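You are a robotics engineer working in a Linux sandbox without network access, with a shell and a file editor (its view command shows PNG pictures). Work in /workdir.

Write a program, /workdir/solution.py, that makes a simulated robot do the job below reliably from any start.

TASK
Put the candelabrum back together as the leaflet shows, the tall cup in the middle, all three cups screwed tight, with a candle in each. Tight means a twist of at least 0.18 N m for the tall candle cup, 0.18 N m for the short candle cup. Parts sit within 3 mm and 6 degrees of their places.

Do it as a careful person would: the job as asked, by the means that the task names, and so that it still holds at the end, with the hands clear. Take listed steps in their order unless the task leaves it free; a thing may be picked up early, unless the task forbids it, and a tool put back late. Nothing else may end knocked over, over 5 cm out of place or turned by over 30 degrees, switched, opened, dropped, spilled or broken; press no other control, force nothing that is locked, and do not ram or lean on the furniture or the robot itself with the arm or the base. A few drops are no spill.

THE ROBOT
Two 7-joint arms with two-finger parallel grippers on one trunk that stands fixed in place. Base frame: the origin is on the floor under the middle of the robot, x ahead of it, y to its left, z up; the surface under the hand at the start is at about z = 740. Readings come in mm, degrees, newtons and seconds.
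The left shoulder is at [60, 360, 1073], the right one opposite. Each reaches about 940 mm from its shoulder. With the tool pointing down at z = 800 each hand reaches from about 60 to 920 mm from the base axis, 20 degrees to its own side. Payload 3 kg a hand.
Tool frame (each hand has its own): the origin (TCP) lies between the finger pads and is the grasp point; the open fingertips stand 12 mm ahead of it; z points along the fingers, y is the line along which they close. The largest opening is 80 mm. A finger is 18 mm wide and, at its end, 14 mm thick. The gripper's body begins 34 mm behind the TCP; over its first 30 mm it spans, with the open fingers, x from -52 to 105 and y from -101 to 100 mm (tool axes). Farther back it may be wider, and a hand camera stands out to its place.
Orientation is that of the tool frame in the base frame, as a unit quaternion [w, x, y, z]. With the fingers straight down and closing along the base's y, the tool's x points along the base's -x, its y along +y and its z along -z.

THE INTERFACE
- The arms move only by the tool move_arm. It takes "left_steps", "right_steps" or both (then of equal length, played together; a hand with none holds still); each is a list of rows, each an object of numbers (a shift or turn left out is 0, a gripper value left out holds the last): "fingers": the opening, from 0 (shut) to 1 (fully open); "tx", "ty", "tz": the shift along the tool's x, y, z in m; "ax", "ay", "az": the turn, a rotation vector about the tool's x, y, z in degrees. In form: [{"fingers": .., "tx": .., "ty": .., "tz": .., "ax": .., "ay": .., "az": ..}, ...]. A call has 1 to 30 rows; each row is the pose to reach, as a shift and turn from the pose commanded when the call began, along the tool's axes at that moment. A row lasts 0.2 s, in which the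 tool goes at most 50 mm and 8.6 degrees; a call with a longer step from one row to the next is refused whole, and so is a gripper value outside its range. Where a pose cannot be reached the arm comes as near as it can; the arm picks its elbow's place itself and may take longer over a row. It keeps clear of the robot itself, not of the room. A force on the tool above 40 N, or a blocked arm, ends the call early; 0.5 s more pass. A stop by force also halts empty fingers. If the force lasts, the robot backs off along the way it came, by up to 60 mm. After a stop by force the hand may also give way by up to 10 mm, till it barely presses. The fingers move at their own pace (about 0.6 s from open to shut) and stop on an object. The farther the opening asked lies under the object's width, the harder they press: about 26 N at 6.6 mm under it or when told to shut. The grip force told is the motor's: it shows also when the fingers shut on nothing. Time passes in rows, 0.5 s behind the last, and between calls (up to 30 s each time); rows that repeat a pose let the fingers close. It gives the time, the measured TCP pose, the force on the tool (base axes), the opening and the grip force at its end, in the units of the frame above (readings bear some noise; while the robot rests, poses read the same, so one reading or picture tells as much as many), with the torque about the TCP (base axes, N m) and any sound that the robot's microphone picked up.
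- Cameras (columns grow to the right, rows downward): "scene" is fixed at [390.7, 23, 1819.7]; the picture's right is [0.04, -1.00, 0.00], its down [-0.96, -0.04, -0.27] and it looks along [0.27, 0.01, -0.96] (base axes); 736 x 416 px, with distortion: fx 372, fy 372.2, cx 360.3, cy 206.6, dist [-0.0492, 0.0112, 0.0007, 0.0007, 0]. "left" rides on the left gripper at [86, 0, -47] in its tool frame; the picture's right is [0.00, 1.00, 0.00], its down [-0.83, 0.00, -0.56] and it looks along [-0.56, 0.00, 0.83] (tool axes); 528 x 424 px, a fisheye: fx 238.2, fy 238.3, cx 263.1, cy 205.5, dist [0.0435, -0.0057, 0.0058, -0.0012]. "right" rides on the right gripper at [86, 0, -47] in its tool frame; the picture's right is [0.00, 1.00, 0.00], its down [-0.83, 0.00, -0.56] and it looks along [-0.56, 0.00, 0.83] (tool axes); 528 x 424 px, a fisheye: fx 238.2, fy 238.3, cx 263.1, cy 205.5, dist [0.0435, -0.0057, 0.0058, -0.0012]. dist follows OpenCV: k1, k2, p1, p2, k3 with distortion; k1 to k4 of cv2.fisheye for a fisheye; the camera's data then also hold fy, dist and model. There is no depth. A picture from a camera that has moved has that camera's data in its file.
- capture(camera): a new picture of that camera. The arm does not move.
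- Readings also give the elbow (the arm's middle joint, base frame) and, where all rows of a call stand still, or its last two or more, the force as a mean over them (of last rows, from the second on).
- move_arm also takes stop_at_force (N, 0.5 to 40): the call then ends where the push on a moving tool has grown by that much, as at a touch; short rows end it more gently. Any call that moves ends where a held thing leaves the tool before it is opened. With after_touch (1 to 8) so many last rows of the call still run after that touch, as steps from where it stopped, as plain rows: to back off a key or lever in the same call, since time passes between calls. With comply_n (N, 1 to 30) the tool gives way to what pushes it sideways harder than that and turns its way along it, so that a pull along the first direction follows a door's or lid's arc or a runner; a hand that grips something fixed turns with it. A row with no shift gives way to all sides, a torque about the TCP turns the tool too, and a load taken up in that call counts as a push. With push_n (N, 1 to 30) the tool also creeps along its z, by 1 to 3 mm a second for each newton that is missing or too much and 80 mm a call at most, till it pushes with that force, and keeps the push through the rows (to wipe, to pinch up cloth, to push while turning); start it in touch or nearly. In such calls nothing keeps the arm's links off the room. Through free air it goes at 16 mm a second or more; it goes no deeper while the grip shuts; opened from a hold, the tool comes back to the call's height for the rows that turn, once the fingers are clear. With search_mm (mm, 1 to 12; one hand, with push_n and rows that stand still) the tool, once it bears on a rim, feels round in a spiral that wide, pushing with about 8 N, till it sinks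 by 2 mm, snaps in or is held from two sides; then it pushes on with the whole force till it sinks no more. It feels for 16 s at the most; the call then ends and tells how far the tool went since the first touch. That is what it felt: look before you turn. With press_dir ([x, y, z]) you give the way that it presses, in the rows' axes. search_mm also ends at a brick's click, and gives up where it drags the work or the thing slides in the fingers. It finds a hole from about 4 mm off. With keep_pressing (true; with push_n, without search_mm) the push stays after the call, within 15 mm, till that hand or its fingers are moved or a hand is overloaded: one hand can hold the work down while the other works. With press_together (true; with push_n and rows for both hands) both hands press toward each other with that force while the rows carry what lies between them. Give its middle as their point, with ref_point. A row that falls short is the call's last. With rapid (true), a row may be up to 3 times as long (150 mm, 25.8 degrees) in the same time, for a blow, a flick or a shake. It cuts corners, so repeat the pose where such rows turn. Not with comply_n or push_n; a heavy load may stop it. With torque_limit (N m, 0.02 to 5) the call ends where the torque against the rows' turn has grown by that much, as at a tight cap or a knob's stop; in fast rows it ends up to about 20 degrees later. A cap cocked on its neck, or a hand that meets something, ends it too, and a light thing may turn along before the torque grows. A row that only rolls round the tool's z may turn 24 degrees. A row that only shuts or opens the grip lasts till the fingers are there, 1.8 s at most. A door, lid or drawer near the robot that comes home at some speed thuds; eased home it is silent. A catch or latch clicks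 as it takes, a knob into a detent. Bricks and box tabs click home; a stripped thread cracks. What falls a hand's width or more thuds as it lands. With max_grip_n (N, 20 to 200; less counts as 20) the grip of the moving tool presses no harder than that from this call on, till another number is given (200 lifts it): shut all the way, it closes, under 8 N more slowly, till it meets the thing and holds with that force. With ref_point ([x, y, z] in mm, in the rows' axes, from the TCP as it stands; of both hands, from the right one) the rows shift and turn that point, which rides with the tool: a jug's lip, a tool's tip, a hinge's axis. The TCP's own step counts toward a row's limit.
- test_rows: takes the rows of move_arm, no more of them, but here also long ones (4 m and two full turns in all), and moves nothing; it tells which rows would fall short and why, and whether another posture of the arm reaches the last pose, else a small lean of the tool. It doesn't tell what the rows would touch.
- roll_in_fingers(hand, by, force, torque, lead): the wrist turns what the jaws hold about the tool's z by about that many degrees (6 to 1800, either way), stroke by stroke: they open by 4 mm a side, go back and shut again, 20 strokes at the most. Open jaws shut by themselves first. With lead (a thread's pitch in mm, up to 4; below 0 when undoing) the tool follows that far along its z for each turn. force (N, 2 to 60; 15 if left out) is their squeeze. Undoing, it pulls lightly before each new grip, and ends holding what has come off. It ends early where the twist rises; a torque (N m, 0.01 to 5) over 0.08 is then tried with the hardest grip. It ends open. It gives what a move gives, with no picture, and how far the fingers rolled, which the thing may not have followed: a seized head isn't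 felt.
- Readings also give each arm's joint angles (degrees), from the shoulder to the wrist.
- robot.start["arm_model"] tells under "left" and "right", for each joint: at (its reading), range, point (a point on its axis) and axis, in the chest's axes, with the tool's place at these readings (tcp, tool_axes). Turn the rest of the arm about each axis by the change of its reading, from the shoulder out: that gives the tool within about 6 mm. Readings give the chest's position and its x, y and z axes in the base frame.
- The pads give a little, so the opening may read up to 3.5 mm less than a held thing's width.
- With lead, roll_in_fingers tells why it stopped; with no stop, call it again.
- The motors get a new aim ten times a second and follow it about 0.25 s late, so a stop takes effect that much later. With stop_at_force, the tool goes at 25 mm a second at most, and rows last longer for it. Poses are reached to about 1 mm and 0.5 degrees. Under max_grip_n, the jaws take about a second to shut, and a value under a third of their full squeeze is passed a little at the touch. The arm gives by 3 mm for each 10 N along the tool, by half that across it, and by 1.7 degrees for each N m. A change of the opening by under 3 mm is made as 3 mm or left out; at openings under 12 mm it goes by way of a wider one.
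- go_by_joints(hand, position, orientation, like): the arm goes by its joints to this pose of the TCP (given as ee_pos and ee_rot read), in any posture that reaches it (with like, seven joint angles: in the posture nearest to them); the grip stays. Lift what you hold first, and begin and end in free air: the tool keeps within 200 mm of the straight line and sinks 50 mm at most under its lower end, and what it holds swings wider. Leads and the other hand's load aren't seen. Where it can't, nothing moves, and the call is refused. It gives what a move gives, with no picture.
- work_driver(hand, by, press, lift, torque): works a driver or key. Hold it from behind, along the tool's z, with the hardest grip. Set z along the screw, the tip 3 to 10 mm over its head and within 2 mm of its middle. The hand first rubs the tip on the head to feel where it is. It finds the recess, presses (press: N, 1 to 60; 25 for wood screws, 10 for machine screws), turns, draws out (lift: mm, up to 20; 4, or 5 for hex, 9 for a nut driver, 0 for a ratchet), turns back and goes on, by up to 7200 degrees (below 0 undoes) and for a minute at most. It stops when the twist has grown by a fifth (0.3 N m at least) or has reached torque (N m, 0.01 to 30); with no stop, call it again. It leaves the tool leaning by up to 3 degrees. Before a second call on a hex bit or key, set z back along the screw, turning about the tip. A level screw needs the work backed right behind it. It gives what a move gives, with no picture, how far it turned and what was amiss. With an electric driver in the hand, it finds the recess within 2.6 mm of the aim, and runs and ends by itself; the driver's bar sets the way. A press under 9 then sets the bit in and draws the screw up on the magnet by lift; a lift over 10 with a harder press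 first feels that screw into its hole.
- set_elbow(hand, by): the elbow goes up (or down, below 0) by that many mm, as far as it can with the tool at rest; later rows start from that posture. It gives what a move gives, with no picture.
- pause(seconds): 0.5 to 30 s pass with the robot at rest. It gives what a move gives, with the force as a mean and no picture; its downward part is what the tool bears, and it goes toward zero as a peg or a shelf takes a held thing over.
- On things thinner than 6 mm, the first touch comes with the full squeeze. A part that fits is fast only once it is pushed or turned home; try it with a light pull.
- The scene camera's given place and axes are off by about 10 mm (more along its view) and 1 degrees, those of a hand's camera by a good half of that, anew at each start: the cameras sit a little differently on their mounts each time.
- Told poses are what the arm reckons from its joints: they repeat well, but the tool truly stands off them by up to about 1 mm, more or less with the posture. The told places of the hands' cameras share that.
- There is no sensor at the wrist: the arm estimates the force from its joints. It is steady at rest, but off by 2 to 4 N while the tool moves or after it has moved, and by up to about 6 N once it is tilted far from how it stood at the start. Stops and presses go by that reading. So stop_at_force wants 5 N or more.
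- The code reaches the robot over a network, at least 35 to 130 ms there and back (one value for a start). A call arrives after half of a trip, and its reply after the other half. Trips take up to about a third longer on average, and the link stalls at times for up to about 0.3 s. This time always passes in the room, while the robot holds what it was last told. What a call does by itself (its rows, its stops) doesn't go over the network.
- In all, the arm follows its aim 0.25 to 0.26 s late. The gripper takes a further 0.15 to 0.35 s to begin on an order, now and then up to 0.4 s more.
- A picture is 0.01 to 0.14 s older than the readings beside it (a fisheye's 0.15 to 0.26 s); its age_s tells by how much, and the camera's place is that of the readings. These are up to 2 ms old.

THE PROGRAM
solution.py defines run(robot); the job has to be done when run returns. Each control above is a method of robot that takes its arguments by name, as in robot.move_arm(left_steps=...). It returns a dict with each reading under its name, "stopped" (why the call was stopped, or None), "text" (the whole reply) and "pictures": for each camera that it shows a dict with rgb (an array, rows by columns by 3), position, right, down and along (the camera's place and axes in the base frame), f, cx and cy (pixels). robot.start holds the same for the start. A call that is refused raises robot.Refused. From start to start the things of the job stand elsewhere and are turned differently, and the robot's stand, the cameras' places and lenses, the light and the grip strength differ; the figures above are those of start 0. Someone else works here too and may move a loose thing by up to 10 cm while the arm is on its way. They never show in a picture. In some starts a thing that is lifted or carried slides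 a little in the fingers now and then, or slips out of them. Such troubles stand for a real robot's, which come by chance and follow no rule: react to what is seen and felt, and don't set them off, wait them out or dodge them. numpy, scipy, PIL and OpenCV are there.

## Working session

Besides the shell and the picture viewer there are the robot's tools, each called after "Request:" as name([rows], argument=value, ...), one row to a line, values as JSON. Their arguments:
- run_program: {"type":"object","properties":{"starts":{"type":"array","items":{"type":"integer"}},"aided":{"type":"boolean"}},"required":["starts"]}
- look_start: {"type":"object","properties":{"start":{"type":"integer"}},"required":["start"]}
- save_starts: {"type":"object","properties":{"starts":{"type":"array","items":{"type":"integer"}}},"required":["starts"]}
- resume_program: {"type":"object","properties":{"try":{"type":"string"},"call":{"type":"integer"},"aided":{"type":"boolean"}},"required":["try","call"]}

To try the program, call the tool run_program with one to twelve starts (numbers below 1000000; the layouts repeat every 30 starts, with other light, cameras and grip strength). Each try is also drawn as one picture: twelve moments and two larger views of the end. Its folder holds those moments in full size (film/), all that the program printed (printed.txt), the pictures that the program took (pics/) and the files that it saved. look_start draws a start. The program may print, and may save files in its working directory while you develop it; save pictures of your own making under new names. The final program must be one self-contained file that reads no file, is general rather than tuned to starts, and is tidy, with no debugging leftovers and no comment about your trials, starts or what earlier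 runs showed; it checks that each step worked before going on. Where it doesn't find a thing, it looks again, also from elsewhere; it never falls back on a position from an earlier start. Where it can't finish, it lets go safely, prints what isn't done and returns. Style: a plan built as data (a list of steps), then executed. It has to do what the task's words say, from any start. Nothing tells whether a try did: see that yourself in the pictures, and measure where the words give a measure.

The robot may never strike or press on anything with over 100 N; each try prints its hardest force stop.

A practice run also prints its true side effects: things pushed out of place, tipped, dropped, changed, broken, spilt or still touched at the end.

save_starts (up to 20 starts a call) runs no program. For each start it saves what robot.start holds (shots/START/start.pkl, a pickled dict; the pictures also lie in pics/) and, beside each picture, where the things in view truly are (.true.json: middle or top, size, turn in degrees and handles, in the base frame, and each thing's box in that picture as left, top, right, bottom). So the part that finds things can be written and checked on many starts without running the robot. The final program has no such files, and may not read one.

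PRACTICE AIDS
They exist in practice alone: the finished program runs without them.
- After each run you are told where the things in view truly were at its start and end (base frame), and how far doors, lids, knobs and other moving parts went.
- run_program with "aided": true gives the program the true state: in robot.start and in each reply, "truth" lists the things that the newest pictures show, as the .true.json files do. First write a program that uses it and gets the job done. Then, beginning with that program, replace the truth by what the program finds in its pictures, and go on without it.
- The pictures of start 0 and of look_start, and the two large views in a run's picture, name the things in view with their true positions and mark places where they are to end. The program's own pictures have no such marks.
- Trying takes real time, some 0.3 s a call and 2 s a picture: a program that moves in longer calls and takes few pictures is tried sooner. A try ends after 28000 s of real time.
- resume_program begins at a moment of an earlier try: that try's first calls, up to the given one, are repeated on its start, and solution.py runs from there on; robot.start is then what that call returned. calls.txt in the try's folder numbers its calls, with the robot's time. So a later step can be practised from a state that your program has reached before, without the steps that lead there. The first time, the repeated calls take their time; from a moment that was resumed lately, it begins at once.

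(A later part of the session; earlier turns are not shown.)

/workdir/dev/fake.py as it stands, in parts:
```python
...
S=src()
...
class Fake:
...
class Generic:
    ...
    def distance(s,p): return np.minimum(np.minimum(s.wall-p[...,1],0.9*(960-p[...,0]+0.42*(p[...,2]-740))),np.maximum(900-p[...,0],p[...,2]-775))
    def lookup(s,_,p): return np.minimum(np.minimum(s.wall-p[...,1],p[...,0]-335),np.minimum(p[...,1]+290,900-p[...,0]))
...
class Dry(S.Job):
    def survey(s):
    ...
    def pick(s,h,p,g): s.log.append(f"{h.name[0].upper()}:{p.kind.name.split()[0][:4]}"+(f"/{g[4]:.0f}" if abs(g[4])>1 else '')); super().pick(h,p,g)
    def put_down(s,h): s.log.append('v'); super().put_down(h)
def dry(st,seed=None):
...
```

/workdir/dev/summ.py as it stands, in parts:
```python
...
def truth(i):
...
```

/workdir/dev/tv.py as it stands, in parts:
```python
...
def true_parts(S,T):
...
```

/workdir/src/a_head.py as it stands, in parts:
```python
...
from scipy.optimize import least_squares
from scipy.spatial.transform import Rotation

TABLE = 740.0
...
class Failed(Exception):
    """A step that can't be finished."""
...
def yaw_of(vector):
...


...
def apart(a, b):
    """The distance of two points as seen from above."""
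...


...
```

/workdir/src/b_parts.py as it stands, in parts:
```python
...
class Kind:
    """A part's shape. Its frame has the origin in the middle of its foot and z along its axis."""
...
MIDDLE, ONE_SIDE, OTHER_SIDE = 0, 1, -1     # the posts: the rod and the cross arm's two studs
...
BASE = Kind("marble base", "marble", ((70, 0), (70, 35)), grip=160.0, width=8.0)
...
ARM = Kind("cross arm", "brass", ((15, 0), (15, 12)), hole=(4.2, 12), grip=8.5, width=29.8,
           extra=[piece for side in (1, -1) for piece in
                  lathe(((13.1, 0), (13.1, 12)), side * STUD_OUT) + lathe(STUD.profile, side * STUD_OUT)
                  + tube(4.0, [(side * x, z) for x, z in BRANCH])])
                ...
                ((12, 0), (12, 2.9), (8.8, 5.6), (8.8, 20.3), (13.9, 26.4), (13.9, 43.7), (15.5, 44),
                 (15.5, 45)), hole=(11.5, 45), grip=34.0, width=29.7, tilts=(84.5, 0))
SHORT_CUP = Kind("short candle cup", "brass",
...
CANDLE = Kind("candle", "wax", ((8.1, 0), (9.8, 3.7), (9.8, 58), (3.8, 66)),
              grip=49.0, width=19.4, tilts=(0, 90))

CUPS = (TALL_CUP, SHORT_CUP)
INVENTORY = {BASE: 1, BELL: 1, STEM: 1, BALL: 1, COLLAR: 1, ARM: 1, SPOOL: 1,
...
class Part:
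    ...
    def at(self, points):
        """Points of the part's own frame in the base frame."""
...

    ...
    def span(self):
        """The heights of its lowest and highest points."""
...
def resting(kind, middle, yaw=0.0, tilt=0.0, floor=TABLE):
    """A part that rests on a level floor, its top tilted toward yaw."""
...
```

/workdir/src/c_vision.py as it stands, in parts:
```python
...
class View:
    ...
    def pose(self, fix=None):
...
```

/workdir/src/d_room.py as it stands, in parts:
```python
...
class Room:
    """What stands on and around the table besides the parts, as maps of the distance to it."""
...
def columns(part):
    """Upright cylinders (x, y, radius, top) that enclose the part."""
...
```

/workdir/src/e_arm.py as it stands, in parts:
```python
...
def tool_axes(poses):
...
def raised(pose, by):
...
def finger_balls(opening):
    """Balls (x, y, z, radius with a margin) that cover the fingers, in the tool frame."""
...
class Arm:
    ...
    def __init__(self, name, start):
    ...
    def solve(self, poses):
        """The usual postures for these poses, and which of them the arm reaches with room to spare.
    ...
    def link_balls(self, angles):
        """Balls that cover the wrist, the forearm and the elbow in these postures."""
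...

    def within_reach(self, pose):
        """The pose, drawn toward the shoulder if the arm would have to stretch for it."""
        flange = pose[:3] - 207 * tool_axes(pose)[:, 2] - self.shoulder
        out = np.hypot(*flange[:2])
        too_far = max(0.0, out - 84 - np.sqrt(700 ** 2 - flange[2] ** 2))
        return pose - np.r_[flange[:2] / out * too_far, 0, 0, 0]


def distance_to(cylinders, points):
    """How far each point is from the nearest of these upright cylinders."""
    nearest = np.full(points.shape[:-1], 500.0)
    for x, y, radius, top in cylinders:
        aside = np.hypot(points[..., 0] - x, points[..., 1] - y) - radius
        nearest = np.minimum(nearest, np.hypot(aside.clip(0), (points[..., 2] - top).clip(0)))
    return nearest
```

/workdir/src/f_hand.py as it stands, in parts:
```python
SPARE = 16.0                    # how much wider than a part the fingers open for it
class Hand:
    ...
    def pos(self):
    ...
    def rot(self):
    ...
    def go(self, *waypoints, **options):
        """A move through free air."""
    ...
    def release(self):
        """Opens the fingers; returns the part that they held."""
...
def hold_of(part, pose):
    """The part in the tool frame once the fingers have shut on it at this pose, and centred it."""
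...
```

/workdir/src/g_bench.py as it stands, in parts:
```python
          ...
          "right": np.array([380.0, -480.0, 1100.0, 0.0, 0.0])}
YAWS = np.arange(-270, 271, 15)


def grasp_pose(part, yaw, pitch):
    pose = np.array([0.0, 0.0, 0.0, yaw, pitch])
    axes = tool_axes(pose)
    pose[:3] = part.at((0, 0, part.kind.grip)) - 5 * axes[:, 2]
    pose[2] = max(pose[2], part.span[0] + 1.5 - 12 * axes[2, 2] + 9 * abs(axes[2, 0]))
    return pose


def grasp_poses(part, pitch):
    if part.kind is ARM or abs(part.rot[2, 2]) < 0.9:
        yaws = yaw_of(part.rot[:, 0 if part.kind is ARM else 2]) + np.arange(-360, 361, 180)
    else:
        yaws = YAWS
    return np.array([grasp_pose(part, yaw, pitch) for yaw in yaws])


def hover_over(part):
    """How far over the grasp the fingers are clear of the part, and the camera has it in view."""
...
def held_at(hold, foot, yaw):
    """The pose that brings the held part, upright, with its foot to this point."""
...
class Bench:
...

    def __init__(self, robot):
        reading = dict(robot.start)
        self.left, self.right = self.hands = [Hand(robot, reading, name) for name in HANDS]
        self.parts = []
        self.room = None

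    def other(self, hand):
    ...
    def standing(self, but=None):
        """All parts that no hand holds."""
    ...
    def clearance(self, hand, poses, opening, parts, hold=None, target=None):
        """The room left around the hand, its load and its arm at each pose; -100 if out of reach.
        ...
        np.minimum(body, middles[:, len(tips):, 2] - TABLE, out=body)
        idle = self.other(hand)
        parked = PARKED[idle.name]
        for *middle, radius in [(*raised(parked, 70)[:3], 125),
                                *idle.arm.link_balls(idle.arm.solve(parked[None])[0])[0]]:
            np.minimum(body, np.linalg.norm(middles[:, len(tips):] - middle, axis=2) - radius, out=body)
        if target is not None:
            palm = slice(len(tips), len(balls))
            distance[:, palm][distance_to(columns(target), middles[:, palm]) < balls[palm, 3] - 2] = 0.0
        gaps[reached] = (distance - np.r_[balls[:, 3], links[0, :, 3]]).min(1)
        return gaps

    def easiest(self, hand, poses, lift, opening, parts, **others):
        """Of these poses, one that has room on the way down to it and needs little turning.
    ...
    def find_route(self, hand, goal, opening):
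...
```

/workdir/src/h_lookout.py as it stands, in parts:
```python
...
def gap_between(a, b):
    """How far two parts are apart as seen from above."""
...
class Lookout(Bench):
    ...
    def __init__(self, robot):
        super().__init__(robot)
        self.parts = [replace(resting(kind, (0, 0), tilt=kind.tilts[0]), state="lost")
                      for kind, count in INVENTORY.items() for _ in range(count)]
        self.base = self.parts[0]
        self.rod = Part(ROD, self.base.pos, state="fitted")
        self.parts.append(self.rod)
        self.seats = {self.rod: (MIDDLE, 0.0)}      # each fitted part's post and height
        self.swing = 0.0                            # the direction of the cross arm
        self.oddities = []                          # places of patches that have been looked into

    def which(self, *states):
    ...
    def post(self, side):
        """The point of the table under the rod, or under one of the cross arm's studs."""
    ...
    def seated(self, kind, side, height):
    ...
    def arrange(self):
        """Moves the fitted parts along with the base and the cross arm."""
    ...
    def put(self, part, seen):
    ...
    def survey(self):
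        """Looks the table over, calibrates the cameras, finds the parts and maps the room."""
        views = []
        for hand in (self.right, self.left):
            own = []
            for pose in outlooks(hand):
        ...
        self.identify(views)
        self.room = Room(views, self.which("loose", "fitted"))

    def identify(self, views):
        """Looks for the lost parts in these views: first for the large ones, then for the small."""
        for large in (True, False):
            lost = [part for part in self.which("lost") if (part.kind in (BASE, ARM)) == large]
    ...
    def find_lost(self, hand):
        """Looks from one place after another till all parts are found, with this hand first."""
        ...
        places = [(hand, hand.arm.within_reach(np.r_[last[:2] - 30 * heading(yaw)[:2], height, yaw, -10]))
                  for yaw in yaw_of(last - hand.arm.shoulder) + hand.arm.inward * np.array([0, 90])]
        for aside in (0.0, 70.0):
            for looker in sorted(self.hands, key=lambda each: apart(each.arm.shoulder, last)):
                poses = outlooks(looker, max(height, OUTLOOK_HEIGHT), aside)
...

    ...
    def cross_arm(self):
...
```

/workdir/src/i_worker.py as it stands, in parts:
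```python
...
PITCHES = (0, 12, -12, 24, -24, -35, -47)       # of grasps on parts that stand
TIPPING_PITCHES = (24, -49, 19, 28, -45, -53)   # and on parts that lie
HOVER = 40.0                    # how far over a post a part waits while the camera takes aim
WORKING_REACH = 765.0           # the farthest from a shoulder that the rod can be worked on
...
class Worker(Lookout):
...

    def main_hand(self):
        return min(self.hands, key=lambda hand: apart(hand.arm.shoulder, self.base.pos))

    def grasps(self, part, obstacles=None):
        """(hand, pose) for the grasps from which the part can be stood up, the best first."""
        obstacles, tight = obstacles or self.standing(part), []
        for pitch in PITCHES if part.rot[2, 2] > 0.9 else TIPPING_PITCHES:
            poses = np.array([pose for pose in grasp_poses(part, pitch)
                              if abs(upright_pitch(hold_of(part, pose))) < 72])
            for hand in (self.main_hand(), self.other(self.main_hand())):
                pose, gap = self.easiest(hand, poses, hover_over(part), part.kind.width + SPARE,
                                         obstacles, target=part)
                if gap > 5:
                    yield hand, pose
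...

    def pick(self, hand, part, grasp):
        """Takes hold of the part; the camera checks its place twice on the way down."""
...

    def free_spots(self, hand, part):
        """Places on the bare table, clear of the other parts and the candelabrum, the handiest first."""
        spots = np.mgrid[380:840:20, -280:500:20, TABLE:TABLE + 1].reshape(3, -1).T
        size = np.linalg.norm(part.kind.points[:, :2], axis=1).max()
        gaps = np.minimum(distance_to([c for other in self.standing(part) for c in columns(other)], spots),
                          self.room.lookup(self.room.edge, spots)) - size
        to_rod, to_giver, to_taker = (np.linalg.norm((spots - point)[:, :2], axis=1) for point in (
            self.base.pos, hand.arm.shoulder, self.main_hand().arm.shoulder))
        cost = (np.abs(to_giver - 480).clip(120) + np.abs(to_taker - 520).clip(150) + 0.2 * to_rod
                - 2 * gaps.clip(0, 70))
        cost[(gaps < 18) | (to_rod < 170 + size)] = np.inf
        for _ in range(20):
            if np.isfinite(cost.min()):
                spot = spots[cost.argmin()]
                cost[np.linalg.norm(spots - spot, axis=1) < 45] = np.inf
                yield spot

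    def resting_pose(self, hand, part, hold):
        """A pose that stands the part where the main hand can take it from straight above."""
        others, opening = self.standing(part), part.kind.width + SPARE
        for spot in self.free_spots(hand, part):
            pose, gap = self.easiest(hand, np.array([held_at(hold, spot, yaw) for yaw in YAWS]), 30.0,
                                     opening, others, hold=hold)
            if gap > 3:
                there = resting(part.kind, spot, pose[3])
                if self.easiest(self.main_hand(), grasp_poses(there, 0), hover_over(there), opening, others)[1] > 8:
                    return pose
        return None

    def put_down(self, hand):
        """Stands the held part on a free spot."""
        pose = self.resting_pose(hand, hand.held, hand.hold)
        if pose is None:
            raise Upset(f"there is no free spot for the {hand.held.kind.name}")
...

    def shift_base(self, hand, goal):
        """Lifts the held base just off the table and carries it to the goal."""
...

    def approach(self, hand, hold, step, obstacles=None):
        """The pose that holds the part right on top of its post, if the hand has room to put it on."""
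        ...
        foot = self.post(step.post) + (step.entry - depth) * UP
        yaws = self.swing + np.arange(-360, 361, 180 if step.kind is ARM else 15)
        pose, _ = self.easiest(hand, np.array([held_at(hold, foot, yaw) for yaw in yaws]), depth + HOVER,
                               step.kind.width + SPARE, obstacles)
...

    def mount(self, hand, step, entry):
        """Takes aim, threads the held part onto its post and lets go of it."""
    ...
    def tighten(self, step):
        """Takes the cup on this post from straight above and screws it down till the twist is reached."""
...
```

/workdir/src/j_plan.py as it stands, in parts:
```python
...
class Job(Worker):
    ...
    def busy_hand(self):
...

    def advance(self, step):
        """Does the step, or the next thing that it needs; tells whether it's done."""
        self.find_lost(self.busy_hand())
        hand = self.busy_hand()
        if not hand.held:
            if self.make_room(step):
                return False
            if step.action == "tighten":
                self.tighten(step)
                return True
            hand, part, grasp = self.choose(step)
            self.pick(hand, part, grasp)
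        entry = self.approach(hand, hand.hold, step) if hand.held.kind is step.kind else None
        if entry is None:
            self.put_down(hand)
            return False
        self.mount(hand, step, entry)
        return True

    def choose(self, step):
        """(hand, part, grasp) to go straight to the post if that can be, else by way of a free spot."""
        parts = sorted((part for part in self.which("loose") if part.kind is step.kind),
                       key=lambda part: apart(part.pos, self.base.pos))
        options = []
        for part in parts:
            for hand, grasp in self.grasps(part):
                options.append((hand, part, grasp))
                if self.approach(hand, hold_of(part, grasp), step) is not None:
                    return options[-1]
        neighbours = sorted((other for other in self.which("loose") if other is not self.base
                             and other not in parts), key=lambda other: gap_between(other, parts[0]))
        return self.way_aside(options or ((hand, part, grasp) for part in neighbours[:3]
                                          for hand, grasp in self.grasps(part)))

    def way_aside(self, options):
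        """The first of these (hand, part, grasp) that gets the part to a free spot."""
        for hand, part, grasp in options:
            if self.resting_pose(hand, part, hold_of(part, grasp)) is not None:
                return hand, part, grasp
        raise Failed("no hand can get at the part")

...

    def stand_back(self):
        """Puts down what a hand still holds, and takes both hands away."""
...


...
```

```bash
cd /workdir && cat > dev/why.py <<'E'
import sys; sys.path.insert(0,'/workdir/dev')
from fake import *
def setup(st):
    r=Fake(st); J=r.J=Dry(r); J.T=true_parts(S,truth(st)); J.st=st; J.log=[]; J.pics=0; J.survey(); return J
def culprit(J,h,pose,opening,parts,target=None):
    q,ok=h.arm.solve(pose[None])
    if not ok[0]: return (-100,'reach '+str(q[0].round()))
    tips=S.finger_balls(opening); B=np.vstack([tips,S.PALM_BALLS]); M=pose[:3]+B[:,:3]@S.tool_axes(pose).T; L=h.arm.link_balls(q)[0]
    M=np.vstack([M,L[:,:3]]); R=np.r_[B[:,3],L[:,3]]; names=['tip']*len(tips)+[f'palm{tuple(int(v) for v in b[:3])}' for b in S.PALM_BALLS]+[f'link{i}' for i in range(len(L))]
    out=[]
    for p in parts: d=S.distance_to(S.columns(p),M)-R; out.append((round(d.min()),p.kind.name,names[d.argmin()]))
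    d=J.room.distance(M)-R; out.append((round(d.min()),'room',names[d.argmin()],M[d.argmin()].round().tolist()))
    d=(M[:,2]-740-R)[len(tips):]; out.append((round(d.min()),'table',names[len(tips)+d.argmin()]))
    if target:
        d=(S.distance_to(S.columns(target),M)-R)[len(tips):]+2
        if d.min()<0: out.append((round(d.min())-20,'target',names[len(tips)+d.argmin()]))
    return min(out)
def why(J,p,pitches=S.PITCHES,hands=None):
    print(J.st,p.kind.name,p.middle,'yaw',round(S.yaw_of(p.rot[:,0])),'base',J.base.pos)
    for h in hands or [J.left]:
      for pitch in pitches:
        res=[(min((culprit(J,h,S.raised(g,l),p.kind.width+16,J.standing(p),p) for l in (0,40)),key=lambda c:c[0]),g[3]) for g in S.grasp_poses(p,pitch)]
        b=max(res,key=lambda e:e[0][0]); print('   ',h.name,pitch,round(b[1]),b[0])
if __name__=='__main__':
    k=getattr(S,sys.argv[1])
    for st in map(int,sys.argv[2:]):
        J=setup(st); why(J,next(p for p in J.parts if p.kind is k),*([S.TIPPING_PITCHES,J.hands] if k is S.TALL_CUP else []))
E
python dev/why.py ARM 4 11 15 29 23; python dev/why.py COLLAR 3 7; python dev/why.py TALL_CUP 5 20
```

```text
4 cross arm [779. 405. 746.] yaw 95 base [643. 221. 740.]
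    left 0 -85 (13, 'room', 'palm(-13, 90, -45)', [870.0, 400.0, 798.0])
    left 12 -85 (14, 'room', 'palm(-13, 90, -45)', [869.0, 411.0, 802.0])
    left -12 95 (14, 'room', 'palm(13, -90, -45)', [869.0, 411.0, 802.0])
    left 24 -85 (-25, 'target', 'palm(90, 0, -54)')
    left -24 -85 (-6, 'rod', 'link2')
    left -35 -85 (-25, 'rod', 'link2')
    left -47 -85 (-47, 'rod', 'link3')
11 cross arm [523. 375. 746.] yaw 2 base [801. 192. 740.]
    left 0 -178 (2, 'room', 'tip', [522.0, 401.0, 744.0])
    left 12 -178 (-8, 'room', 'palm(90, 0, -54)', [623.0, 379.0, 789.0])
    left -12 2 (2, 'room', 'tip', [527.0, 401.0, 745.0])
    left 24 -178 (-25, 'target', 'palm(90, 0, -54)')
    left -24 2 (1, 'room', 'palm(-43, -8, -49)', [584.0, 369.0, 783.0])
    left -35 2 (-9, 'room', 'palm(-43, -8, -49)', [589.0, 369.0, 772.0])
    left -47 2 (-25, 'target', 'palm(-43, -8, -49)')
15 cross arm [802. 401. 746.] yaw -111 base [790. 165. 740.]
    left 0 -111 (24, 'room', 'palm(13, 90, -45)', [891.0, 381.0, 798.0])
    left 12 69 (24, 'table', 'palm(90, 0, -54)')
    left -12 -111 (28, 'room', 'palm(13, 90, -45)', [887.0, 371.0, 802.0])
    left 24 -111 (-25, 'target', 'palm(90, 0, -54)')
    left -24 -111 (29, 'room', 'palm(13, 90, -45)', [883.0, 361.0, 803.0])
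    left -35 -111 (18, 'table', 'palm(-43, -8, -49)')
    left -47 -111 (-25, 'target', 'palm(-43, -8, -49)')
29 cross arm [769. 414. 746.] yaw 117 base [578. 169. 740.]
    left 0 117 (42, 'table', 'palm(-13, -90, -45)')
    left 12 -63 (24, 'table', 'palm(90, 0, -54)')
    left -12 -63 (39, 'table', 'palm(-13, -90, -45)')
    left 24 -63 (-25, 'target', 'palm(90, 0, -54)')
    left -24 -63 (29, 'table', 'palm(-43, -8, -49)')
    left -35 -63 (13, 'room', 'palm(0, 62, -128)', [859.0, 374.0, 861.0])
    left -47 -243 (-100, 'reach [   3.   57.  -20.   86.   84.   60. -311.]')
23 cross arm [741. 437. 746.] yaw 170 base [597. 231. 740.]
    left 0 -10 (10, 'room', 'palm(13, 90, -45)', [744.0, 528.0, 798.0])
    left 12 -190 (12, 'room', 'palm(-13, -90, -45)', [754.0, 526.0, 802.0])
    left -12 -10 (12, 'room', 'palm(13, 90, -45)', [754.0, 526.0, 802.0])
    left 24 -190 (-25, 'target', 'palm(90, 0, -54)')
    left -24 -10 (14, 'room', 'palm(13, 90, -45)', [765.0, 524.0, 803.0])
    left -35 -190 (-100, 'reach [   3.   49.   -5.   98.  102.    9. -289.]')
    left -47 -190 (-100, 'reach [   3.   48.   -9.  100.  136.   20. -321.]')
3 beaded collar [862. 202. 745.] yaw 50 base [702. 250. 740.]
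    left 0 -270 (-100, 'reach [  11.   74.   -0.   45.    0.   64. -259.]')
    left 12 30 (-12, 'rod', 'link1')
    left -12 -150 (-12, 'rod', 'link1')
    left 24 -75 (-25, 'candle', 'palm(90, 0, -54)')
    left -24 -135 (-6, 'rod', 'link1')
    left -35 -135 (-6, 'marble base', 'palm(-13, -90, -45)')
    left -47 -135 (-15, 'marble base', 'palm(-13, -90, -45)')
7 beaded collar [909. 261. 745.] yaw 155 base [738. 257. 740.]
    left 0 -270 (-100, 'reach [   7.   98.    0.   33.   -0.  100. -263.]')
    left 12 -270 (-100, 'reach [  10.  105.    4.   33.  -17.  113. -264.]')
    left -12 -270 (-100, 'reach [   4.   88.    0.   33.   12.   88. -267.]')
    left 24 -30 (-41, 'rod', 'link2')
    left -24 -195 (-47, 'rod', 'link1')
    left -35 135 (-37, 'rod', 'link2')
    left -47 135 (-27, 'rod', 'link1')
5 tall candle cup [493.   22.  753.9] yaw 137 base [583. 273. 740.]
    left 24 -223 (6, 'drip pan', 'palm(90, 0, -54)')
    left -49 -43 (-25, 'target', 'palm(-13, 0, -45)')
    left 19 -43 (16, 'table', 'palm(90, 0, -54)')
    left 28 -223 (0, 'table', 'palm(90, 0, -54)')
    left -45 -43 (-22, 'target', 'palm(-13, 0, -45)')
    left -53 -43 (-28, 'target', 'palm(-13, 0, -45)')
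    right 24 137 (6, 'drip pan', 'palm(90, 0, -54)')
    right -49 137 (-9, 'short candle cup', 'palm(-13, -90, -45)')
    right 19 137 (13, 'drip pan', 'palm(90, 0, -54)')
    right 28 137 (0, 'table', 'palm(90, 0, -54)')
    right -45 137 (-6, 'short candle cup', 'palm(-13, -90, -45)')
    right -53 137 (-11, 'short candle cup', 'palm(-13, -90, -45)')
20 tall candle cup [620.  111.  753.9] yaw -10 base [640. 350. 740.]
    left 24 -10 (2, 'short candle cup', 'palm(13, -90, -45)')
    left -49 -370 (-100, 'reach [  21.   93.   -4.   33.   14.  127. -348.]')
    left 19 -10 (5, 'short candle cup', 'palm(13, -90, -45)')
    left 28 -190 (-25, 'room', 'palm(90, 0, -54)', [737.0, 90.0, 765.0])
    left -45 -370 (-100, 'reach [  21.   78.   -1.   38.    9.  108. -350.]')
    left -53 -370 (-100, 'reach [  21.  120.  -85.   33.  115.  164. -325.]')
    right 24 -10 (2, 'short candle cup', 'palm(13, -90, -45)')
    right -49 -370 (-100, 'reach [  31.  109. -100.   33.  143.  130.  422.]')
    right 19 -10 (5, 'short candle cup', 'palm(13, -90, -45)')
    right 28 -10 (0, 'short candle cup', 'palm(13, -90, -45)')
    right -45 -370 (-100, 'reach [  32.  106. -110.   33.  147.  123.  417.]')
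    right -53 -370 (-100, 'reach [ 31. 101. -98.  33. 138. 123. 415.]')
```

```bash
cd /workdir && cat > /tmp/a.py <<'E'
import sys; sys.path.insert(0,'/workdir/dev')
from why import *
J=setup(21); h=J.left
p=next(p for p in J.parts if p.kind is S.BALL)
for hh,g in J.grasps(p): print(hh.name,g); break
for z in (760,800,850,900,955,1000,1050,1100):
    print(z,[culprit(J,h,np.r_[g[:2],z,y,0],51,J.standing(p)) for y in (g[3],)])
for d in (250,280,310,340):
  print(d,[ (z,h.arm.solve(np.array([[60+d,360,z,0,0.]]))[1][0]) for z in (760,850,950,1050,1100)])
E
python /tmp/a.py
```

```text
left [356. 448. 757.   0.   0.]
760 [(24, 'room', 'palm(0, 78, -68)', [356.0, 526.0, 828.0])]
800 [(24, 'room', 'palm(0, 78, -68)', [356.0, 526.0, 868.0])]
850 [(-100, 'reach [  3. -11. -24. 172. -14.  18.  -7.]')]
900 [(24, 'room', 'palm(0, 78, -68)', [356.0, 526.0, 968.0])]
955 [(24, 'room', 'palm(0, 78, -68)', [356.0, 526.0, 1023.0])]
1000 [(24, 'room', 'palm(0, 78, -68)', [356.0, 526.0, 1068.0])]
1050 [(24, 'room', 'palm(0, 78, -68)', [356.0, 526.0, 1118.0])]
1100 [(24, 'room', 'palm(0, 78, -68)', [356.0, 526.0, 1168.0])]
250 [(760, np.False_), (850, np.False_), (950, np.False_), (1050, np.True_), (1100, np.True_)]
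280 [(760, np.False_), (850, np.False_), (950, np.False_), (1050, np.True_), (1100, np.True_)]
310 [(760, np.True_), (850, np.False_), (950, np.True_), (1050, np.True_), (1100, np.True_)]
340 [(760, np.True_), (850, np.True_), (950, np.True_), (1050, np.True_), (1100, np.True_)]
```

```bash
cd /workdir && python - <<'E'
s=open('src/e_arm.py').read()
a=s.index('    def within_reach'); b=s.index('def distance_to')
s=s[:a]+'''    def within_reach(self, pose):
        """The pose, shifted level if the arm would have to stretch or fold up for it."""
        flange = pose[:3] - 207 * tool_axes(pose)[:, 2] - self.shoulder
        out = np.hypot(*flange[:2])
        wanted = np.clip(out, 340 if flange[2] < 170 else 290, 84 + np.sqrt(700 ** 2 - flange[2] ** 2))
        return pose + np.r_[flange[:2] / out * (wanted - out), 0, 0, 0]


'''+s[b:]
open('src/e_arm.py','w').write(s)

s=open('src/b_parts.py').read()
s=s.replace("hole=(11.5, 45), grip=34.0","hole=(11.5, 45), grip=37.0")
open('src/b_parts.py','w').write(s)

s=open('src/g_bench.py').read()
s=s.replace('''    if part.kind is ARM or abs(part.rot[2, 2]) < 0.9:
        yaws = yaw_of(part.rot[:, 0 if part.kind is ARM else 2]) + np.arange(-360, 361, 180)
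    else:
        yaws = YAWS
''','''    if part.kind is ARM:
        yaws = yaw_of(part.rot[:, 0]) + np.add.outer(HALF_TURNS, (0, -12, 12, -24, 24)).ravel()
    else:
        yaws = YAWS if part.rot[2, 2] > 0.9 else yaw_of(part.rot[:, 2]) + HALF_TURNS
''')
s=s.replace('''YAWS = np.arange(-270, 271, 15)
''','''YAWS = np.arange(-270, 271, 15)
HALF_TURNS = np.arange(-360, 361, 180)
''')
s=s.replace('''            distance[:, palm][distance_to(columns(target), middles[:, palm]) < balls[palm, 3] - 2] = 0.0
''','''            to_target = cKDTree(target.at(target.kind.points)).query(middles[:, palm])[0]
            distance[:, palm][to_target < balls[palm, 3] - 2] = 0.0
''')
s=s.replace("pose[:3] = part.at((0, 0, part.kind.grip)) - 5 * axes[:, 2]","pose[:3] = part.at((0, 0, part.kind.grip)) - (5 if part.rot[2, 2] > 0.9 else 6.5) * axes[:, 2]")
open('src/g_bench.py','w').write(s)
s=open('src/a_head.py').read()
s=s.replace("from scipy.spatial.transform","from scipy.spatial import cKDTree\nfrom scipy.spatial.transform")
open('src/a_head.py','w').write(s)

s=open('src/h_lookout.py').read()
s=s.replace('''        self.room = Room(views, self.which("loose", "fitted"))
''','''        self.room = Room(views, self.which("loose", "fitted"))
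        if self.which("lost"):
            self.find_lost(self.left)
            self.room = Room(views, self.parts)
''')
s=s.replace('''                  for yaw in yaw_of(last - hand.arm.shoulder) + hand.arm.inward * np.array([0, 90])]
''','''                  for yaw in yaw_of(last - hand.arm.shoulder) + hand.arm.inward * np.array([0, 90])
                  if last[0] > 0]
''')
s=s.replace("resting(kind, (0, 0), tilt","resting(kind, (-500, 0), tilt")
open('src/h_lookout.py','w').write(s)

s=open('src/i_worker.py').read()
s=s.replace("TIPPING_PITCHES = (24, -49, 19, 28, -45, -53)   # and on parts that lie","TIPPING_PITCHES = (24, -48, 20, 29, -44, -53)   # and on parts that lie")
s=s.replace('''        """(hand, pose) for the grasps from which the part can be stood up, the best first."""
        obstacles, tight = obstacles or self.standing(part), []
''','''        """(hand, pose) for the grasps from which the part can be stood up, the best first."""
        obstacles = [other for other in (self.standing() if obstacles is None else obstacles) if other is not part]
        tight = []
''')
s=s.replace('''            for hand in (self.main_hand(), self.other(self.main_hand())):
''','''            for hand in (self.main_hand(), self.other(self.main_hand())):
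                if (hand.pos[1] - part.pos[1]) * 0 + part.pos[1] * hand.arm.inward > 215:
                    continue
''') if 0 else s
a=s.index('    def free_spots'); b=s.index('    def put_down')
s=s[:a]+'''    def free_spots(self, hand, part):
        """Places on the bare table, clear of the other parts and the candelabrum, the handiest first."""
        spots = np.mgrid[380:840:20, -280:500:20, TABLE:TABLE + 1].reshape(3, -1).T
        size = np.linalg.norm(part.kind.points[:, :2], axis=1).max()
        gaps = np.minimum(distance_to([c for other in self.standing(part) for c in columns(other)], spots),
                          self.room.lookup(self.room.edge, spots)) - size
        to_rod, to_giver, to_taker = (np.linalg.norm((spots - point)[:, :2], axis=1) for point in (
            self.base.pos, hand.arm.shoulder, self.main_hand().arm.shoulder))
        cost = (np.abs(to_giver - 480).clip(120) + np.abs(to_taker - 520).clip(150) + 0.2 * to_rod
                - 2 * gaps.clip(0, 70))
        cost[(gaps < 18) | (to_rod < 170 + size)] = np.inf
        if self.wanted not in (None, part):
            cost[np.linalg.norm((spots - self.wanted.middle)[:, :2], axis=1) < 170 + size] = np.inf
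        for _ in range(30):
            if np.isfinite(cost.min()):
                spot = spots[cost.argmin()]
                cost[np.linalg.norm(spots - spot, axis=1) < 45] = np.inf
                yield spot

    def resting_pose(self, hand, part, hold):
        """A pose that stands the part where the main hand can take it from straight above, now or later."""
        others, opening = self.standing(part), part.kind.width + SPARE
        later = others + [self.seated(FINISHED, MIDDLE, 0.0)]
        for spot in self.free_spots(hand, part):
            pose, gap = self.easiest(hand, np.array([held_at(hold, spot, yaw) for yaw in YAWS]), 30.0,
                                     opening, others, hold=hold)
            if gap > 3:
                there = resting(part.kind, spot, yaw_of(tool_axes(pose) @ hold.rot[:, 0]))
                if self.easiest(self.main_hand(), grasp_poses(there, 0), hover_over(there), opening, later)[1] > 6:
                    return pose
        return None

'''+s[b:]
a=s.index('    def shift_base'); b=s.index('    def approach')
s=s[:a]+'''    def carry_base(self, hand, goal):
        """Carries the held base to the goal, no higher than the parts on the way ask for."""
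        way = [resting(BASE, spot) for spot in np.linspace(self.base.pos, goal, 10)]
        lift = 11 + max([TABLE] + [part.span[1] + 6 for part in self.which("loose")
                                   if any(gap_between(part, passing) < 5 for passing in way)]) - TABLE
        start = hand.pose
        end = start + np.r_[(goal - self.base.pos)[:2], 0, 0, 0]
        hand.go(raised(start, lift), raised(end, lift), raised(end, 11), pace=10.0)
        hand.go(end, pace=2.5)
        self.put(self.base, resting(BASE, hand.release().pos))
        hand.go(raised(hand.pose, HOVER), pace=20.0)

'''+s[b:]
s=s.replace('''        yaws = self.swing + np.arange(-360, 361, 180 if step.kind is ARM else 15)
''','''        yaws = self.swing + np.arange(-360, 361, 15)
        if step.kind is ARM:
            yaws = self.swing + HALF_TURNS - yaw_of(tool_axes(held_at(hold, foot, 0.0)) @ hold.rot[:, 0])
''')
s=s.replace('''    def main_hand(self):''','''    def __init__(self, robot):
        super().__init__(robot)
        self.wanted = None          # the part for which others are being moved aside

    def main_hand(self):''')
open('src/i_worker.py','w').write(s)

s=open('src/b_parts.py').read()
s=s.replace('''CUPS = (TALL''','''FINISHED = Kind("room for the finished candelabrum", "brass", ((110, 0), (110, 235)))

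CUPS = (TALL''')
open('src/b_parts.py','w').write(s)

s=open('src/j_plan.py').read()
a=s.index('    def advance('); b=s.index('    def stand_back')
s=s[:a]+'''    def advance(self, step):
        """Does the step, or the next thing that it needs; tells whether it's done."""
        self.find_lost(self.busy_hand())
        hand = self.busy_hand()
        if not hand.held:
            if self.cross_arm().state != "fitted" and self.make_room(step):
                return False
            if step.action == "tighten":
                self.tighten(step)
                return True
            hand = self.fetch(step)
        entry = self.approach(hand, hand.hold, step) if hand.held.kind is step.kind else None
        if entry is None:
            self.put_down(hand)
            return False
        self.mount(hand, step, entry)
        return True

    def fetch(self, step):
        """Picks up a part for the step: if it can, so that it can go straight to its post."""
        parts = sorted((part for part in self.which("loose") if part.kind is step.kind),
                       key=lambda part: apart(part.pos, self.base.pos))
        self.wanted = None
        for part in parts:
            for hand, grasp in self.grasps(part):
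                if self.approach(hand, hold_of(part, grasp), step) is not None and self.gets_to(hand, part, grasp):
                    self.pick(hand, part, grasp)
                    return hand
        return self.pick_to_move(min(parts, key=lambda part: not any(self.grasps(part))))

    def gets_to(self, hand, part, grasp):
        return self.find_route(hand, raised(grasp, hover_over(part)), part.kind.width + SPARE) is not None

    def pick_to_move(self, part, waiting=()):
        """Picks up the part to put it elsewhere, or else a neighbour that keeps the fingers from it."""
        for hand, grasp in self.grasps(part):
            if self.gets_to(hand, part, grasp) and self.resting_pose(hand, part, hold_of(part, grasp)) is not None:
                self.pick(hand, part, grasp)
                return hand
        neighbours = sorted((other for other in self.which("loose") if other not in (self.base, part, *waiting)),
                            key=lambda other: gap_between(other, part))
        for count, neighbour in enumerate(neighbours[:8] if len(waiting) < 2 else (), 1):
            if any(self.grasps(part, [other for other in self.standing() if other not in neighbours[:count]])):
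                self.wanted = part
                return self.pick_to_move(neighbour, (*waiting, part))
        raise Failed(f"no hand can get at the {part.kind.name}")

    def make_room(self, step):
        """Moves the base if it stands badly, or a part that the cross arm would shut in; tells if it did."""
        self.wanted = None
        if not self.suits(self.base.pos):
            self.move_base()
            return True
        shut_in = self.choose_swing() if step.kind is ARM else None
        if shut_in:
            self.put_down(self.pick_to_move(shut_in[0]))
        return bool(shut_in)

    def swings(self):
        """Tries directions for the cross arm; for each that suits all steps, yields the finished stack."""
        hand = self.main_hand()
        across = yaw_of(self.base.pos - hand.arm.shoulder) + 90 * hand.arm.inward
        for by in (0, 15, -15, 30, -30, 45, -45, 60, -60, 75, -75, 90):
            self.swing, built = across + by, self.which("fitted")
            for step in (step for step in self.to_do if step.action == "put"):
                model = resting(step.kind, (0, 0))
                holds = [hold_of(model, grasp_pose(model, 0, pitch))
                         for pitch in ((0, 12) if step.kind is CANDLE else (0,))]
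                if all(self.approach(hand, hold, step, built) is None for hold in holds):
                    break
                built.append(self.seated(step.kind, step.post, step.seat))
            else:
                yield built

    def choose_swing(self):
        """Sets the direction of the cross arm that shuts in the fewest parts, and returns these."""
        near = [part for part in self.which("loose")
                if part.kind not in (BASE, ARM) and apart(part.pos, self.base.pos) < 330]
        options = []
        for built in self.swings():
            options.append(([part for part in near if not any(self.grasps(part, [self.base, *built[:-1]]))], self.swing))
            if not options[-1][0]:
                break
        shut_in, self.swing = min(options, key=lambda option: len(option[0]))
        return shut_in

    def suits(self, spot):
        """Whether all can be put together with the base at this spot."""
        home = self.base.pos
        self.base.pos = spot
        self.arrange()
        site = [self.base, *self.which("fitted")]
        suits = (apart(spot, self.main_hand().arm.shoulder) < WORKING_REACH
                 and all(any(self.grasps(part, site)) for part in self.which("loose") if part is not self.base
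                         and apart(part.pos, spot) < 330 and gap_between(part, self.base) > 0)
                 and any(self.swings()))
        self.base.pos = home
        self.arrange()
        return suits

    def move_base(self):
        """Carries the base to the nearest spot that suits, or first takes a part away from there."""
        others = [part for part in self.which("loose") if part is not self.base]
        spots = self.base.pos + np.mgrid[-240:241:15, -240:241:15, 0:1].reshape(3, -1).T
        spots = spots[(self.room.lookup(self.room.edge, spots) > 85)
                      & (np.linalg.norm((spots - self.main_hand().arm.shoulder)[:, :2], axis=1) < WORKING_REACH - 8)]
        in_the_way = np.array([distance_to(columns(part), spots) < 88 for part in others])
        cost = np.linalg.norm(spots - self.base.pos, axis=1) + 90 * in_the_way.sum(0)
        for _ in range(30):
            best = cost.argmin()
            if self.suits(spots[best] + 0.0):
                break
            cost[np.linalg.norm(spots - spots[best], axis=1) < 25] = np.inf
        else:
            raise Failed("there is no place to work on the base")
        if in_the_way[:, best].any():
            self.wanted = resting(BASE, spots[best])
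            self.put_down(self.pick_to_move(others[in_the_way[:, best].argmax()]))
            return
        for hand, grasp in self.grasps(self.base):
            ends = np.array([raised(grasp + np.r_[by[:2], 0, 0, 0], lift) for lift in (0, 85)
                             for by in (np.zeros(3), spots[best] - self.base.pos)])
            if self.clearance(hand, ends, BASE.width + SPARE, others).min() > 1:
                self.pick(hand, self.base, grasp)
                self.carry_base(hand, spots[best])
                return
        raise Failed("the base is out of reach")

'''+s[b:]
open('src/j_plan.py','w').write(s)
E
sed -i 's/def put_down(s,h)/def carry_base(s,h,g): s.log.append(f"->{(g-s.base.pos)[:2]}"); super().carry_base(h,g)\n    def put_down(s,h)/' dev/fake.py
export OMP_NUM_THREADS=1; (python dev/fake.py $(seq 0 2 28) > /tmp/a.txt & python dev/fake.py $(seq 1 2 29) > /tmp/b.txt; wait) 2>&1; cat /tmp/a.txt /tmp/b.txt | uniq | cut -c1-220
```

```text
0 ok t=658 calls=216 pics=69 resets=8 cpu=16 worst=(16, 1, [641.0, 26.0, 754.0, 60.0, -0.0]) swing=-114
     L:bell L:flut L:ruby L:bead L:cros L:spoo/12 L:drip L:tall/24 v L:tall R:drip L:drip/12 L:shor L:shor L:cand L:cand R:cand/24
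2 ok t=654 calls=214 pics=71 resets=4 cpu=33 worst=(10, 0, [481.0, 487.0, 972.0, 114.0, -0.0]) swing=-29
     L:bell L:flut L:ruby L:bead/-24 L:cros L:spoo L:drip L:tall/20 v L:tall L:drip L:cand v L:drip/-24 L:shor L:shor L:cand L:cand R:cand/24
4 FAILED it went wrong too often at put the cross arm (middle) t=358 calls=222 pics=61 resets=4 cpu=177 worst=(0, 0, [397.0, 498.0, 995.0, 75.0, -0.0]) swing=-102
     L:marb ->[ 75. -30.] L:bell L:flut L:ruby L:marb ->[ 0. 30.] L:bead L:drip v L:drip v L:drip v L:drip v L:drip v L:drip v L:drip v L:drip v L:drip v L:drip v L:drip v L:drip v L:drip v L:drip v
6 FAILED no hand can get at the tall candle cup at put the bell foot (middle) t=55 calls=20 pics=0 resets=2 cpu=5 worst=(23, 8, [456.0, 332.0, 1100.0, -0.0, -3.0]) swing=-104
     
Trying again: there is no free way for the right hand.
8 FAILED it went wrong too often at put the tall candle cup (middle) t=278 calls=135 pics=39 resets=2 cpu=63 worst=(2, 3, [857.0, 117.0, 756.0, -150.0, -24.0]) swing=-138
     L:marb ->[ 0. 30.] L:bell L:flut L:ruby L:bead L:shor v L:drip/-24 v L:cros/12 L:spoo L:drip R:tall/20 v L:tall L:tall L:tall L:tall L:tall L:tall L:tall L:tall L:tall L:tall L:tall L:tall L:tall
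10 ok t=646 calls=213 pics=72 resets=3 cpu=30 worst=(18, 5, [836.0, -15.0, 792.0, 105.0, -47.0]) swing=-87
     L:bell L:flut L:ruby L:bead L:cros L:spoo/12 L:drip/12 L:tall/-48 v L:tall L:drip L:drip L:shor/24 L:shor L:cand/24 L:cand L:cand/-47 v L:cand
12 ok t=633 calls=205 pics=69 resets=6 cpu=23 worst=(20, 8, [426.0, 318.0, 959.0, -15.0, 0.0]) swing=-82
     L:bell L:flut L:ruby L:bead L:cros L:spoo L:drip R:tall/-48 v L:tall L:drip L:drip L:shor/12 L:shor L:cand L:cand L:cand
14 ok t=628 calls=200 pics=69 resets=2 cpu=22 worst=(12, 1, [796.0, 156.0, 794.0, -60.0, 0.0]) swing=-92
     L:bell L:flut L:ruby L:bead L:cros L:spoo/12 L:drip L:tall/20 v L:tall L:drip L:drip L:shor L:shor L:cand R:cand/24 L:cand
16 ok t=608 calls=197 pics=69 resets=2 cpu=26 worst=(13, 2, [566.0, 322.0, 777.0, 15.0, -65.0]) swing=-151
     L:bell L:flut L:ruby L:bead/12 L:cros L:spoo L:drip L:tall/20 v L:tall L:drip L:drip L:shor L:shor L:cand L:cand/12 L:cand
Trying again: there is no free way for the right hand.
   JOINT LIMIT left [  2.2  19.   33.1 150.5 -38.   16.9 130.7] [361.   79.  793.5  60.    0. ]
   JOINT LIMIT left [  5.6  21.8  28.9 149.3 -42.6  15.4 134.2] [361.   79.  778.5  60.    0. ]
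   JOINT LIMIT left [  7.4  23.3  26.6 148.5 -44.9  14.6 136. ] [361.   79.  770.2  60.    0. ]
   JOINT LIMIT left [  9.2  24.7  24.5 147.8 -47.   13.8 137.8] [361.   79.  761.8  60.    0. ]
   JOINT LIMIT left [ 10.9  26.2  22.4 147.  -49.   12.9 139.5] [361.   79.  753.5  60.    0. ]
   JOINT LIMIT left [  8.1  23.9  25.8 148.2 -45.8  14.3 136.8] [361.   79.  766.8  60.    0. ]
18 FAILED no hand can get at the short candle cup at put the short candle cup (side) t=484 calls=163 pics=51 resets=5 cpu=21 worst=(22, 8, [476.0, 385.0, 962.0, 60.0, -0.0]) swing=-91
     L:bell L:flut L:ruby L:bead L:cros L:spoo L:drip/-12 R:tall/24 v L:tall L:tall L:tall L:tall L:tall L:drip L:drip L:shor
20 FAILED there is no place to work on the base at put the bell foot (middle) t=54 calls=20 pics=0 resets=2 cpu=14 worst=(99,) swing=0
     
22 FAILED no hand can get at the tall candle cup at put the tall candle cup (middle) t=218 calls=104 pics=30 resets=4 cpu=18 worst=(13, 1, [611.0, 372.0, 757.0, -135.0, 12.0]) swing=-80
     L:marb ->[-105.   75.] L:bell/12 L:flut L:ruby/12 L:bead L:cros L:spoo/12 L:drip
24 ok t=639 calls=214 pics=72 resets=5 cpu=21 worst=(19, 0, [608.0, 498.0, 976.0, 75.0, 0.0]) swing=-91
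     L:bell L:flut/12 L:ruby L:bead L:cros L:spoo L:drip/12 L:cand v L:tall/24 v L:tall L:drip L:drip L:shor L:shor L:cand/12 L:cand L:cand
26 FAILED no hand can get at the cross arm at put the cross arm (middle) t=149 calls=69 pics=18 resets=2 cpu=14 worst=(30, 8, [505.0, 343.0, 1100.0, -3.0, 0.0]) swing=-94
     L:marb ->[-60. -30.] L:bell/12 L:flut L:ruby L:bead
28 FAILED no hand can get at the cross arm at put the cross arm (middle) t=143 calls=69 pics=18 resets=2 cpu=21 worst=(27, 2, [612.0, 399.0, 754.0, -45.0, 0.0]) swing=-58
     L:marb ->[  0. -30.] L:bell L:flut L:ruby L:bead
1 ok t=630 calls=206 pics=69 resets=5 cpu=16 worst=(12, 1, [668.0, 264.0, 754.0, -0.0, 0.0]) swing=-99
     L:bell L:flut L:ruby L:bead L:cros L:spoo L:drip L:tall/24 v L:tall L:drip L:drip L:shor L:shor L:cand/12 L:cand R:cand/24
3 ok t=659 calls=217 pics=71 resets=6 cpu=29 worst=(8, 1, [861.0, 201.0, 756.0, -135.0, -24.0]) swing=-40
     L:marb ->[-30.   0.] L:bell L:flut/24 L:ruby L:bead/-24 L:cros L:spoo L:drip/12 L:tall/24 v L:tall L:drip L:drip L:shor L:shor/12 L:cand/12 R:cand/24 L:cand/12
5 ok t=691 calls=236 pics=75 resets=10 cpu=20 worst=(3, 2, [561.0, 415.0, 757.0, 60.0, -0.0]) swing=-114
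     L:bell L:flut/12 L:ruby L:bead L:cros L:spoo L:drip L:shor v R:tall/-48 v L:tall L:drip L:drip/-35 v L:drip L:shor L:shor L:cand/24 L:cand R:cand/12
7 ok t=645 calls=210 pics=71 resets=3 cpu=30 worst=(7, 3, [758.0, 610.0, 776.0, 75.0, 24.0]) swing=-45
     L:marb ->[-150.  105.] L:bell L:flut/24 L:ruby L:bead/-24 L:cros/12 L:spoo/-24 L:drip/12 L:tall/24 v L:tall L:drip L:drip L:shor L:shor L:cand L:cand L:cand
9 ok t=630 calls=203 pics=69 resets=5 cpu=25 worst=(-2, 1, [467.0, 474.0, 756.0, 75.0, 12.0]) swing=-117
     L:bell L:flut/12 L:ruby/12 L:bead L:cros L:spoo/12 L:drip L:tall/24 v L:tall L:drip L:drip L:shor L:shor L:cand/12 L:cand R:cand/24
11 FAILED it went wrong too often at put the cross arm (middle) t=340 calls=210 pics=60 resets=2 cpu=100 worst=(18, 2, [906.0, 394.0, 773.0, -150.0, -35.0]) swing=-98
     L:marb ->[ 0. 60.] L:bell L:flut L:ruby L:bead L:spoo/-35 v L:cand v L:cand v L:cand v L:cand v L:cand v L:cand v L:cand v L:cand v L:cand v L:cand v L:cand v L:cand v L:cand v
13 ok t=673 calls=226 pics=72 resets=9 cpu=25 worst=(19, 8, [440.0, 340.0, 1001.0, -90.0, 0.0]) swing=-106
     L:bell L:flut L:ruby L:bead L:cros L:spoo L:drip L:tall/24 v L:tall L:drip L:drip L:shor R:shor R:cand R:cand/24 R:cand/-47 v L:cand
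15 FAILED no hand can get at the tall candle cup at put the bell foot (middle) t=54 calls=20 pics=0 resets=2 cpu=6 worst=(30, 8, [467.0, 323.0, 1100.0, -0.0, -3.0]) swing=-108
     
17 ok t=665 calls=217 pics=72 resets=4 cpu=23 worst=(15, 1, [771.0, 169.0, 754.0, 45.0, -0.0]) swing=-107
     L:bell L:flut L:ruby L:bead L:cros L:spoo/12 L:drip L:cand v L:tall/24 v L:tall L:drip L:drip L:shor R:shor/12 L:cand L:cand L:cand
19 FAILED there is no place to work on the base at put the bell foot (middle) t=54 calls=20 pics=0 resets=2 cpu=10 worst=(50, 8, [445.0, 340.0, 1100.0, 0.0, -3.0]) swing=0
     
21 FAILED there is no place to work on the base at put the bell foot (middle) t=54 calls=20 pics=0 resets=2 cpu=13 worst=(53, 8, [467.0, 323.0, 1100.0, -0.0, -3.0]) swing=0
     
23 ok t=646 calls=208 pics=69 resets=5 cpu=21 worst=(17, 1, [766.0, 232.0, 754.0, -30.0, 0.0]) swing=-104
     L:bell L:flut L:ruby L:bead L:cros L:spoo L:drip L:tall/24 v L:tall L:drip L:drip L:shor R:shor L:cand L:cand L:cand
25 ok t=642 calls=210 pics=71 resets=4 cpu=22 worst=(25, 8, [516.0, 327.0, 1100.0, -21.0, -0.0]) swing=-109
     L:marb/12 ->[-60.   0.] L:bell L:flut/24 L:ruby L:bead L:cros L:spoo L:drip L:tall/24 v L:tall L:drip L:drip L:shor R:shor L:cand L:cand L:cand/12
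27 ok t=686 calls=233 pics=72 resets=13 cpu=23 worst=(23, 2, [524.0, 76.0, 754.0, 60.0, -0.0]) swing=-115
     L:bell L:flut L:ruby L:bead L:cros L:spoo/12 L:drip R:tall/24 v L:tall L:drip L:drip L:shor L:shor L:cand/12 L:cand R:cand/-35 v L:cand
29 ok t=713 calls=250 pics=81 resets=6 cpu=40 worst=(28, 8, [451.0, 310.0, 1100.0, -8.0, 0.0]) swing=-140
     L:bell/12 L:flut L:ruby L:bead L:cros L:cand/24 v L:spoo/-24 L:drip L:cand v L:shor v L:tall/-48 v L:tall L:drip L:drip L:shor R:shor/-35 v L:shor L:cand L:cand L:cand
```

```bash
cd /workdir && cat > /tmp/a.py <<'E'
import sys; sys.path.insert(0,'/workdir/dev')
from why import *
for st in range(30):
    J=setup(st); site=[J.base,J.rod]
    for p in J.parts[1:-1]:
        if p.kind is S.TALL_CUP:
            ok=any(J.easiest(h,S.grasp_poses(p,pitch),40,46,site,target=p)[1] for pitch in S.PITCHES for h in J.hands)
        else: ok=any(J.grasps(p,site))
        if not ok:
            print('---',len(site)); why(J,p,hands=[min(J.hands,key=lambda h:S.apart(h.arm.shoulder,p.pos))])
E
python /tmp/a.py 2>&1 | grep -v '^---' | grep -v "(-100" | cut -c1-120
```

```text
3 beaded collar [862. 202. 745.] yaw 50 base [702. 250. 740.]
    left 12 30 (-12, 'rod', 'link1')
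    left -12 -150 (-12, 'rod', 'link1')
    left 24 -75 (-25, 'candle', 'palm(90, 0, -54)')
    left -24 -135 (-6, 'rod', 'link1')
    left -35 -135 (-6, 'marble base', 'palm(-13, -90, -45)')
    left -47 -135 (-15, 'marble base', 'palm(-13, -90, -45)')
7 beaded collar [909. 261. 745.] yaw 155 base [738. 257. 740.]
    left 24 -30 (-41, 'rod', 'link2')
    left -24 -195 (-47, 'rod', 'link1')
    left -35 135 (-37, 'rod', 'link2')
    left -47 135 (-27, 'rod', 'link1')
7 tall candle cup [851.  153.  753.9] yaw 110 base [738. 257. 740.]
    left 12 -70 (-19, 'rod', 'link1')
    left 24 -70 (-42, 'rod', 'link1')
    left -24 110 (-41, 'rod', 'link1')
    left -35 110 (-53, 'rod', 'link1')
    left -47 110 (-55, 'rod', 'link1')
8 drip pan [859.  118.  744.4] yaw -128 base [649. 138. 740.]
    left 24 -60 (-6, 'room', 'tip', [901.0, 143.0, 768.0])
    left -24 -150 (-10, 'rod', 'link3')
    left -35 120 (-6, 'room', 'palm(-13, -90, -45)', [917.0, 197.0, 786.0])
    left -47 120 (-15, 'room', 'palm(-13, -90, -45)', [914.0, 202.0, 777.0])
11 candle [921. 131. 773.] yaw 86 base [801. 192. 740.]
    left -47 -180 (-29, 'candle', 'link2')
18 short candle cup [ 919. -149.  758.] yaw 153 base [707. 179. 740.]
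    right -35 195 (-15, 'room', 'tip', [923.0, -174.0, 765.0])
    right -47 165 (-16, 'room', 'tip', [911.0, -173.0, 765.0])
19 short candle cup [ 911. -124.  758.] yaw -28 base [605. 198. 740.]
    right -35 195 (-15, 'room', 'tip', [915.0, -149.0, 765.0])
    right -47 180 (-15, 'room', 'tip', [910.0, -150.0, 765.0])
26 cross arm [838. 474. 746.] yaw 176 base [602. 358. 740.]
    left 0 -28 (-17, 'room', 'palm(13, 90, -45)', [869.0, 560.0, 798.0])
    left 12 20 (-16, 'room', 'palm(-13, 90, -45)', [809.0, 559.0, 802.0])
    left -12 -160 (-16, 'room', 'palm(13, -90, -45)', [809.0, 559.0, 802.0])
    left 24 20 (-13, 'room', 'palm(-13, 90, -45)', [799.0, 556.0, 803.0])
    left -24 -160 (-13, 'room', 'palm(13, -90, -45)', [799.0, 556.0, 803.0])
    left -35 -160 (-47, 'rod', 'link3')
28 cross arm [664. 566. 746.] yaw -22 base [610. 265. 740.]
    left 0 134 (-29, 'room', 'palm(-13, -90, -45)', [720.0, 638.0, 798.0])
    left 12 -46 (-43, 'room', 'palm(0, 62, -128)', [689.0, 629.0, 880.0])
    left -12 -46 (-21, 'room', 'palm(13, 90, -45)', [727.0, 630.0, 802.0])
    left -24 -46 (-13, 'room', 'palm(13, 90, -45)', [735.0, 622.0, 803.0])
    left -35 -46 (-7, 'room', 'palm(13, 90, -45)', [741.0, 616.0, 801.0])
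    left -47 -46 (-23, 'target', 'palm(-13, 15, -45)')
```

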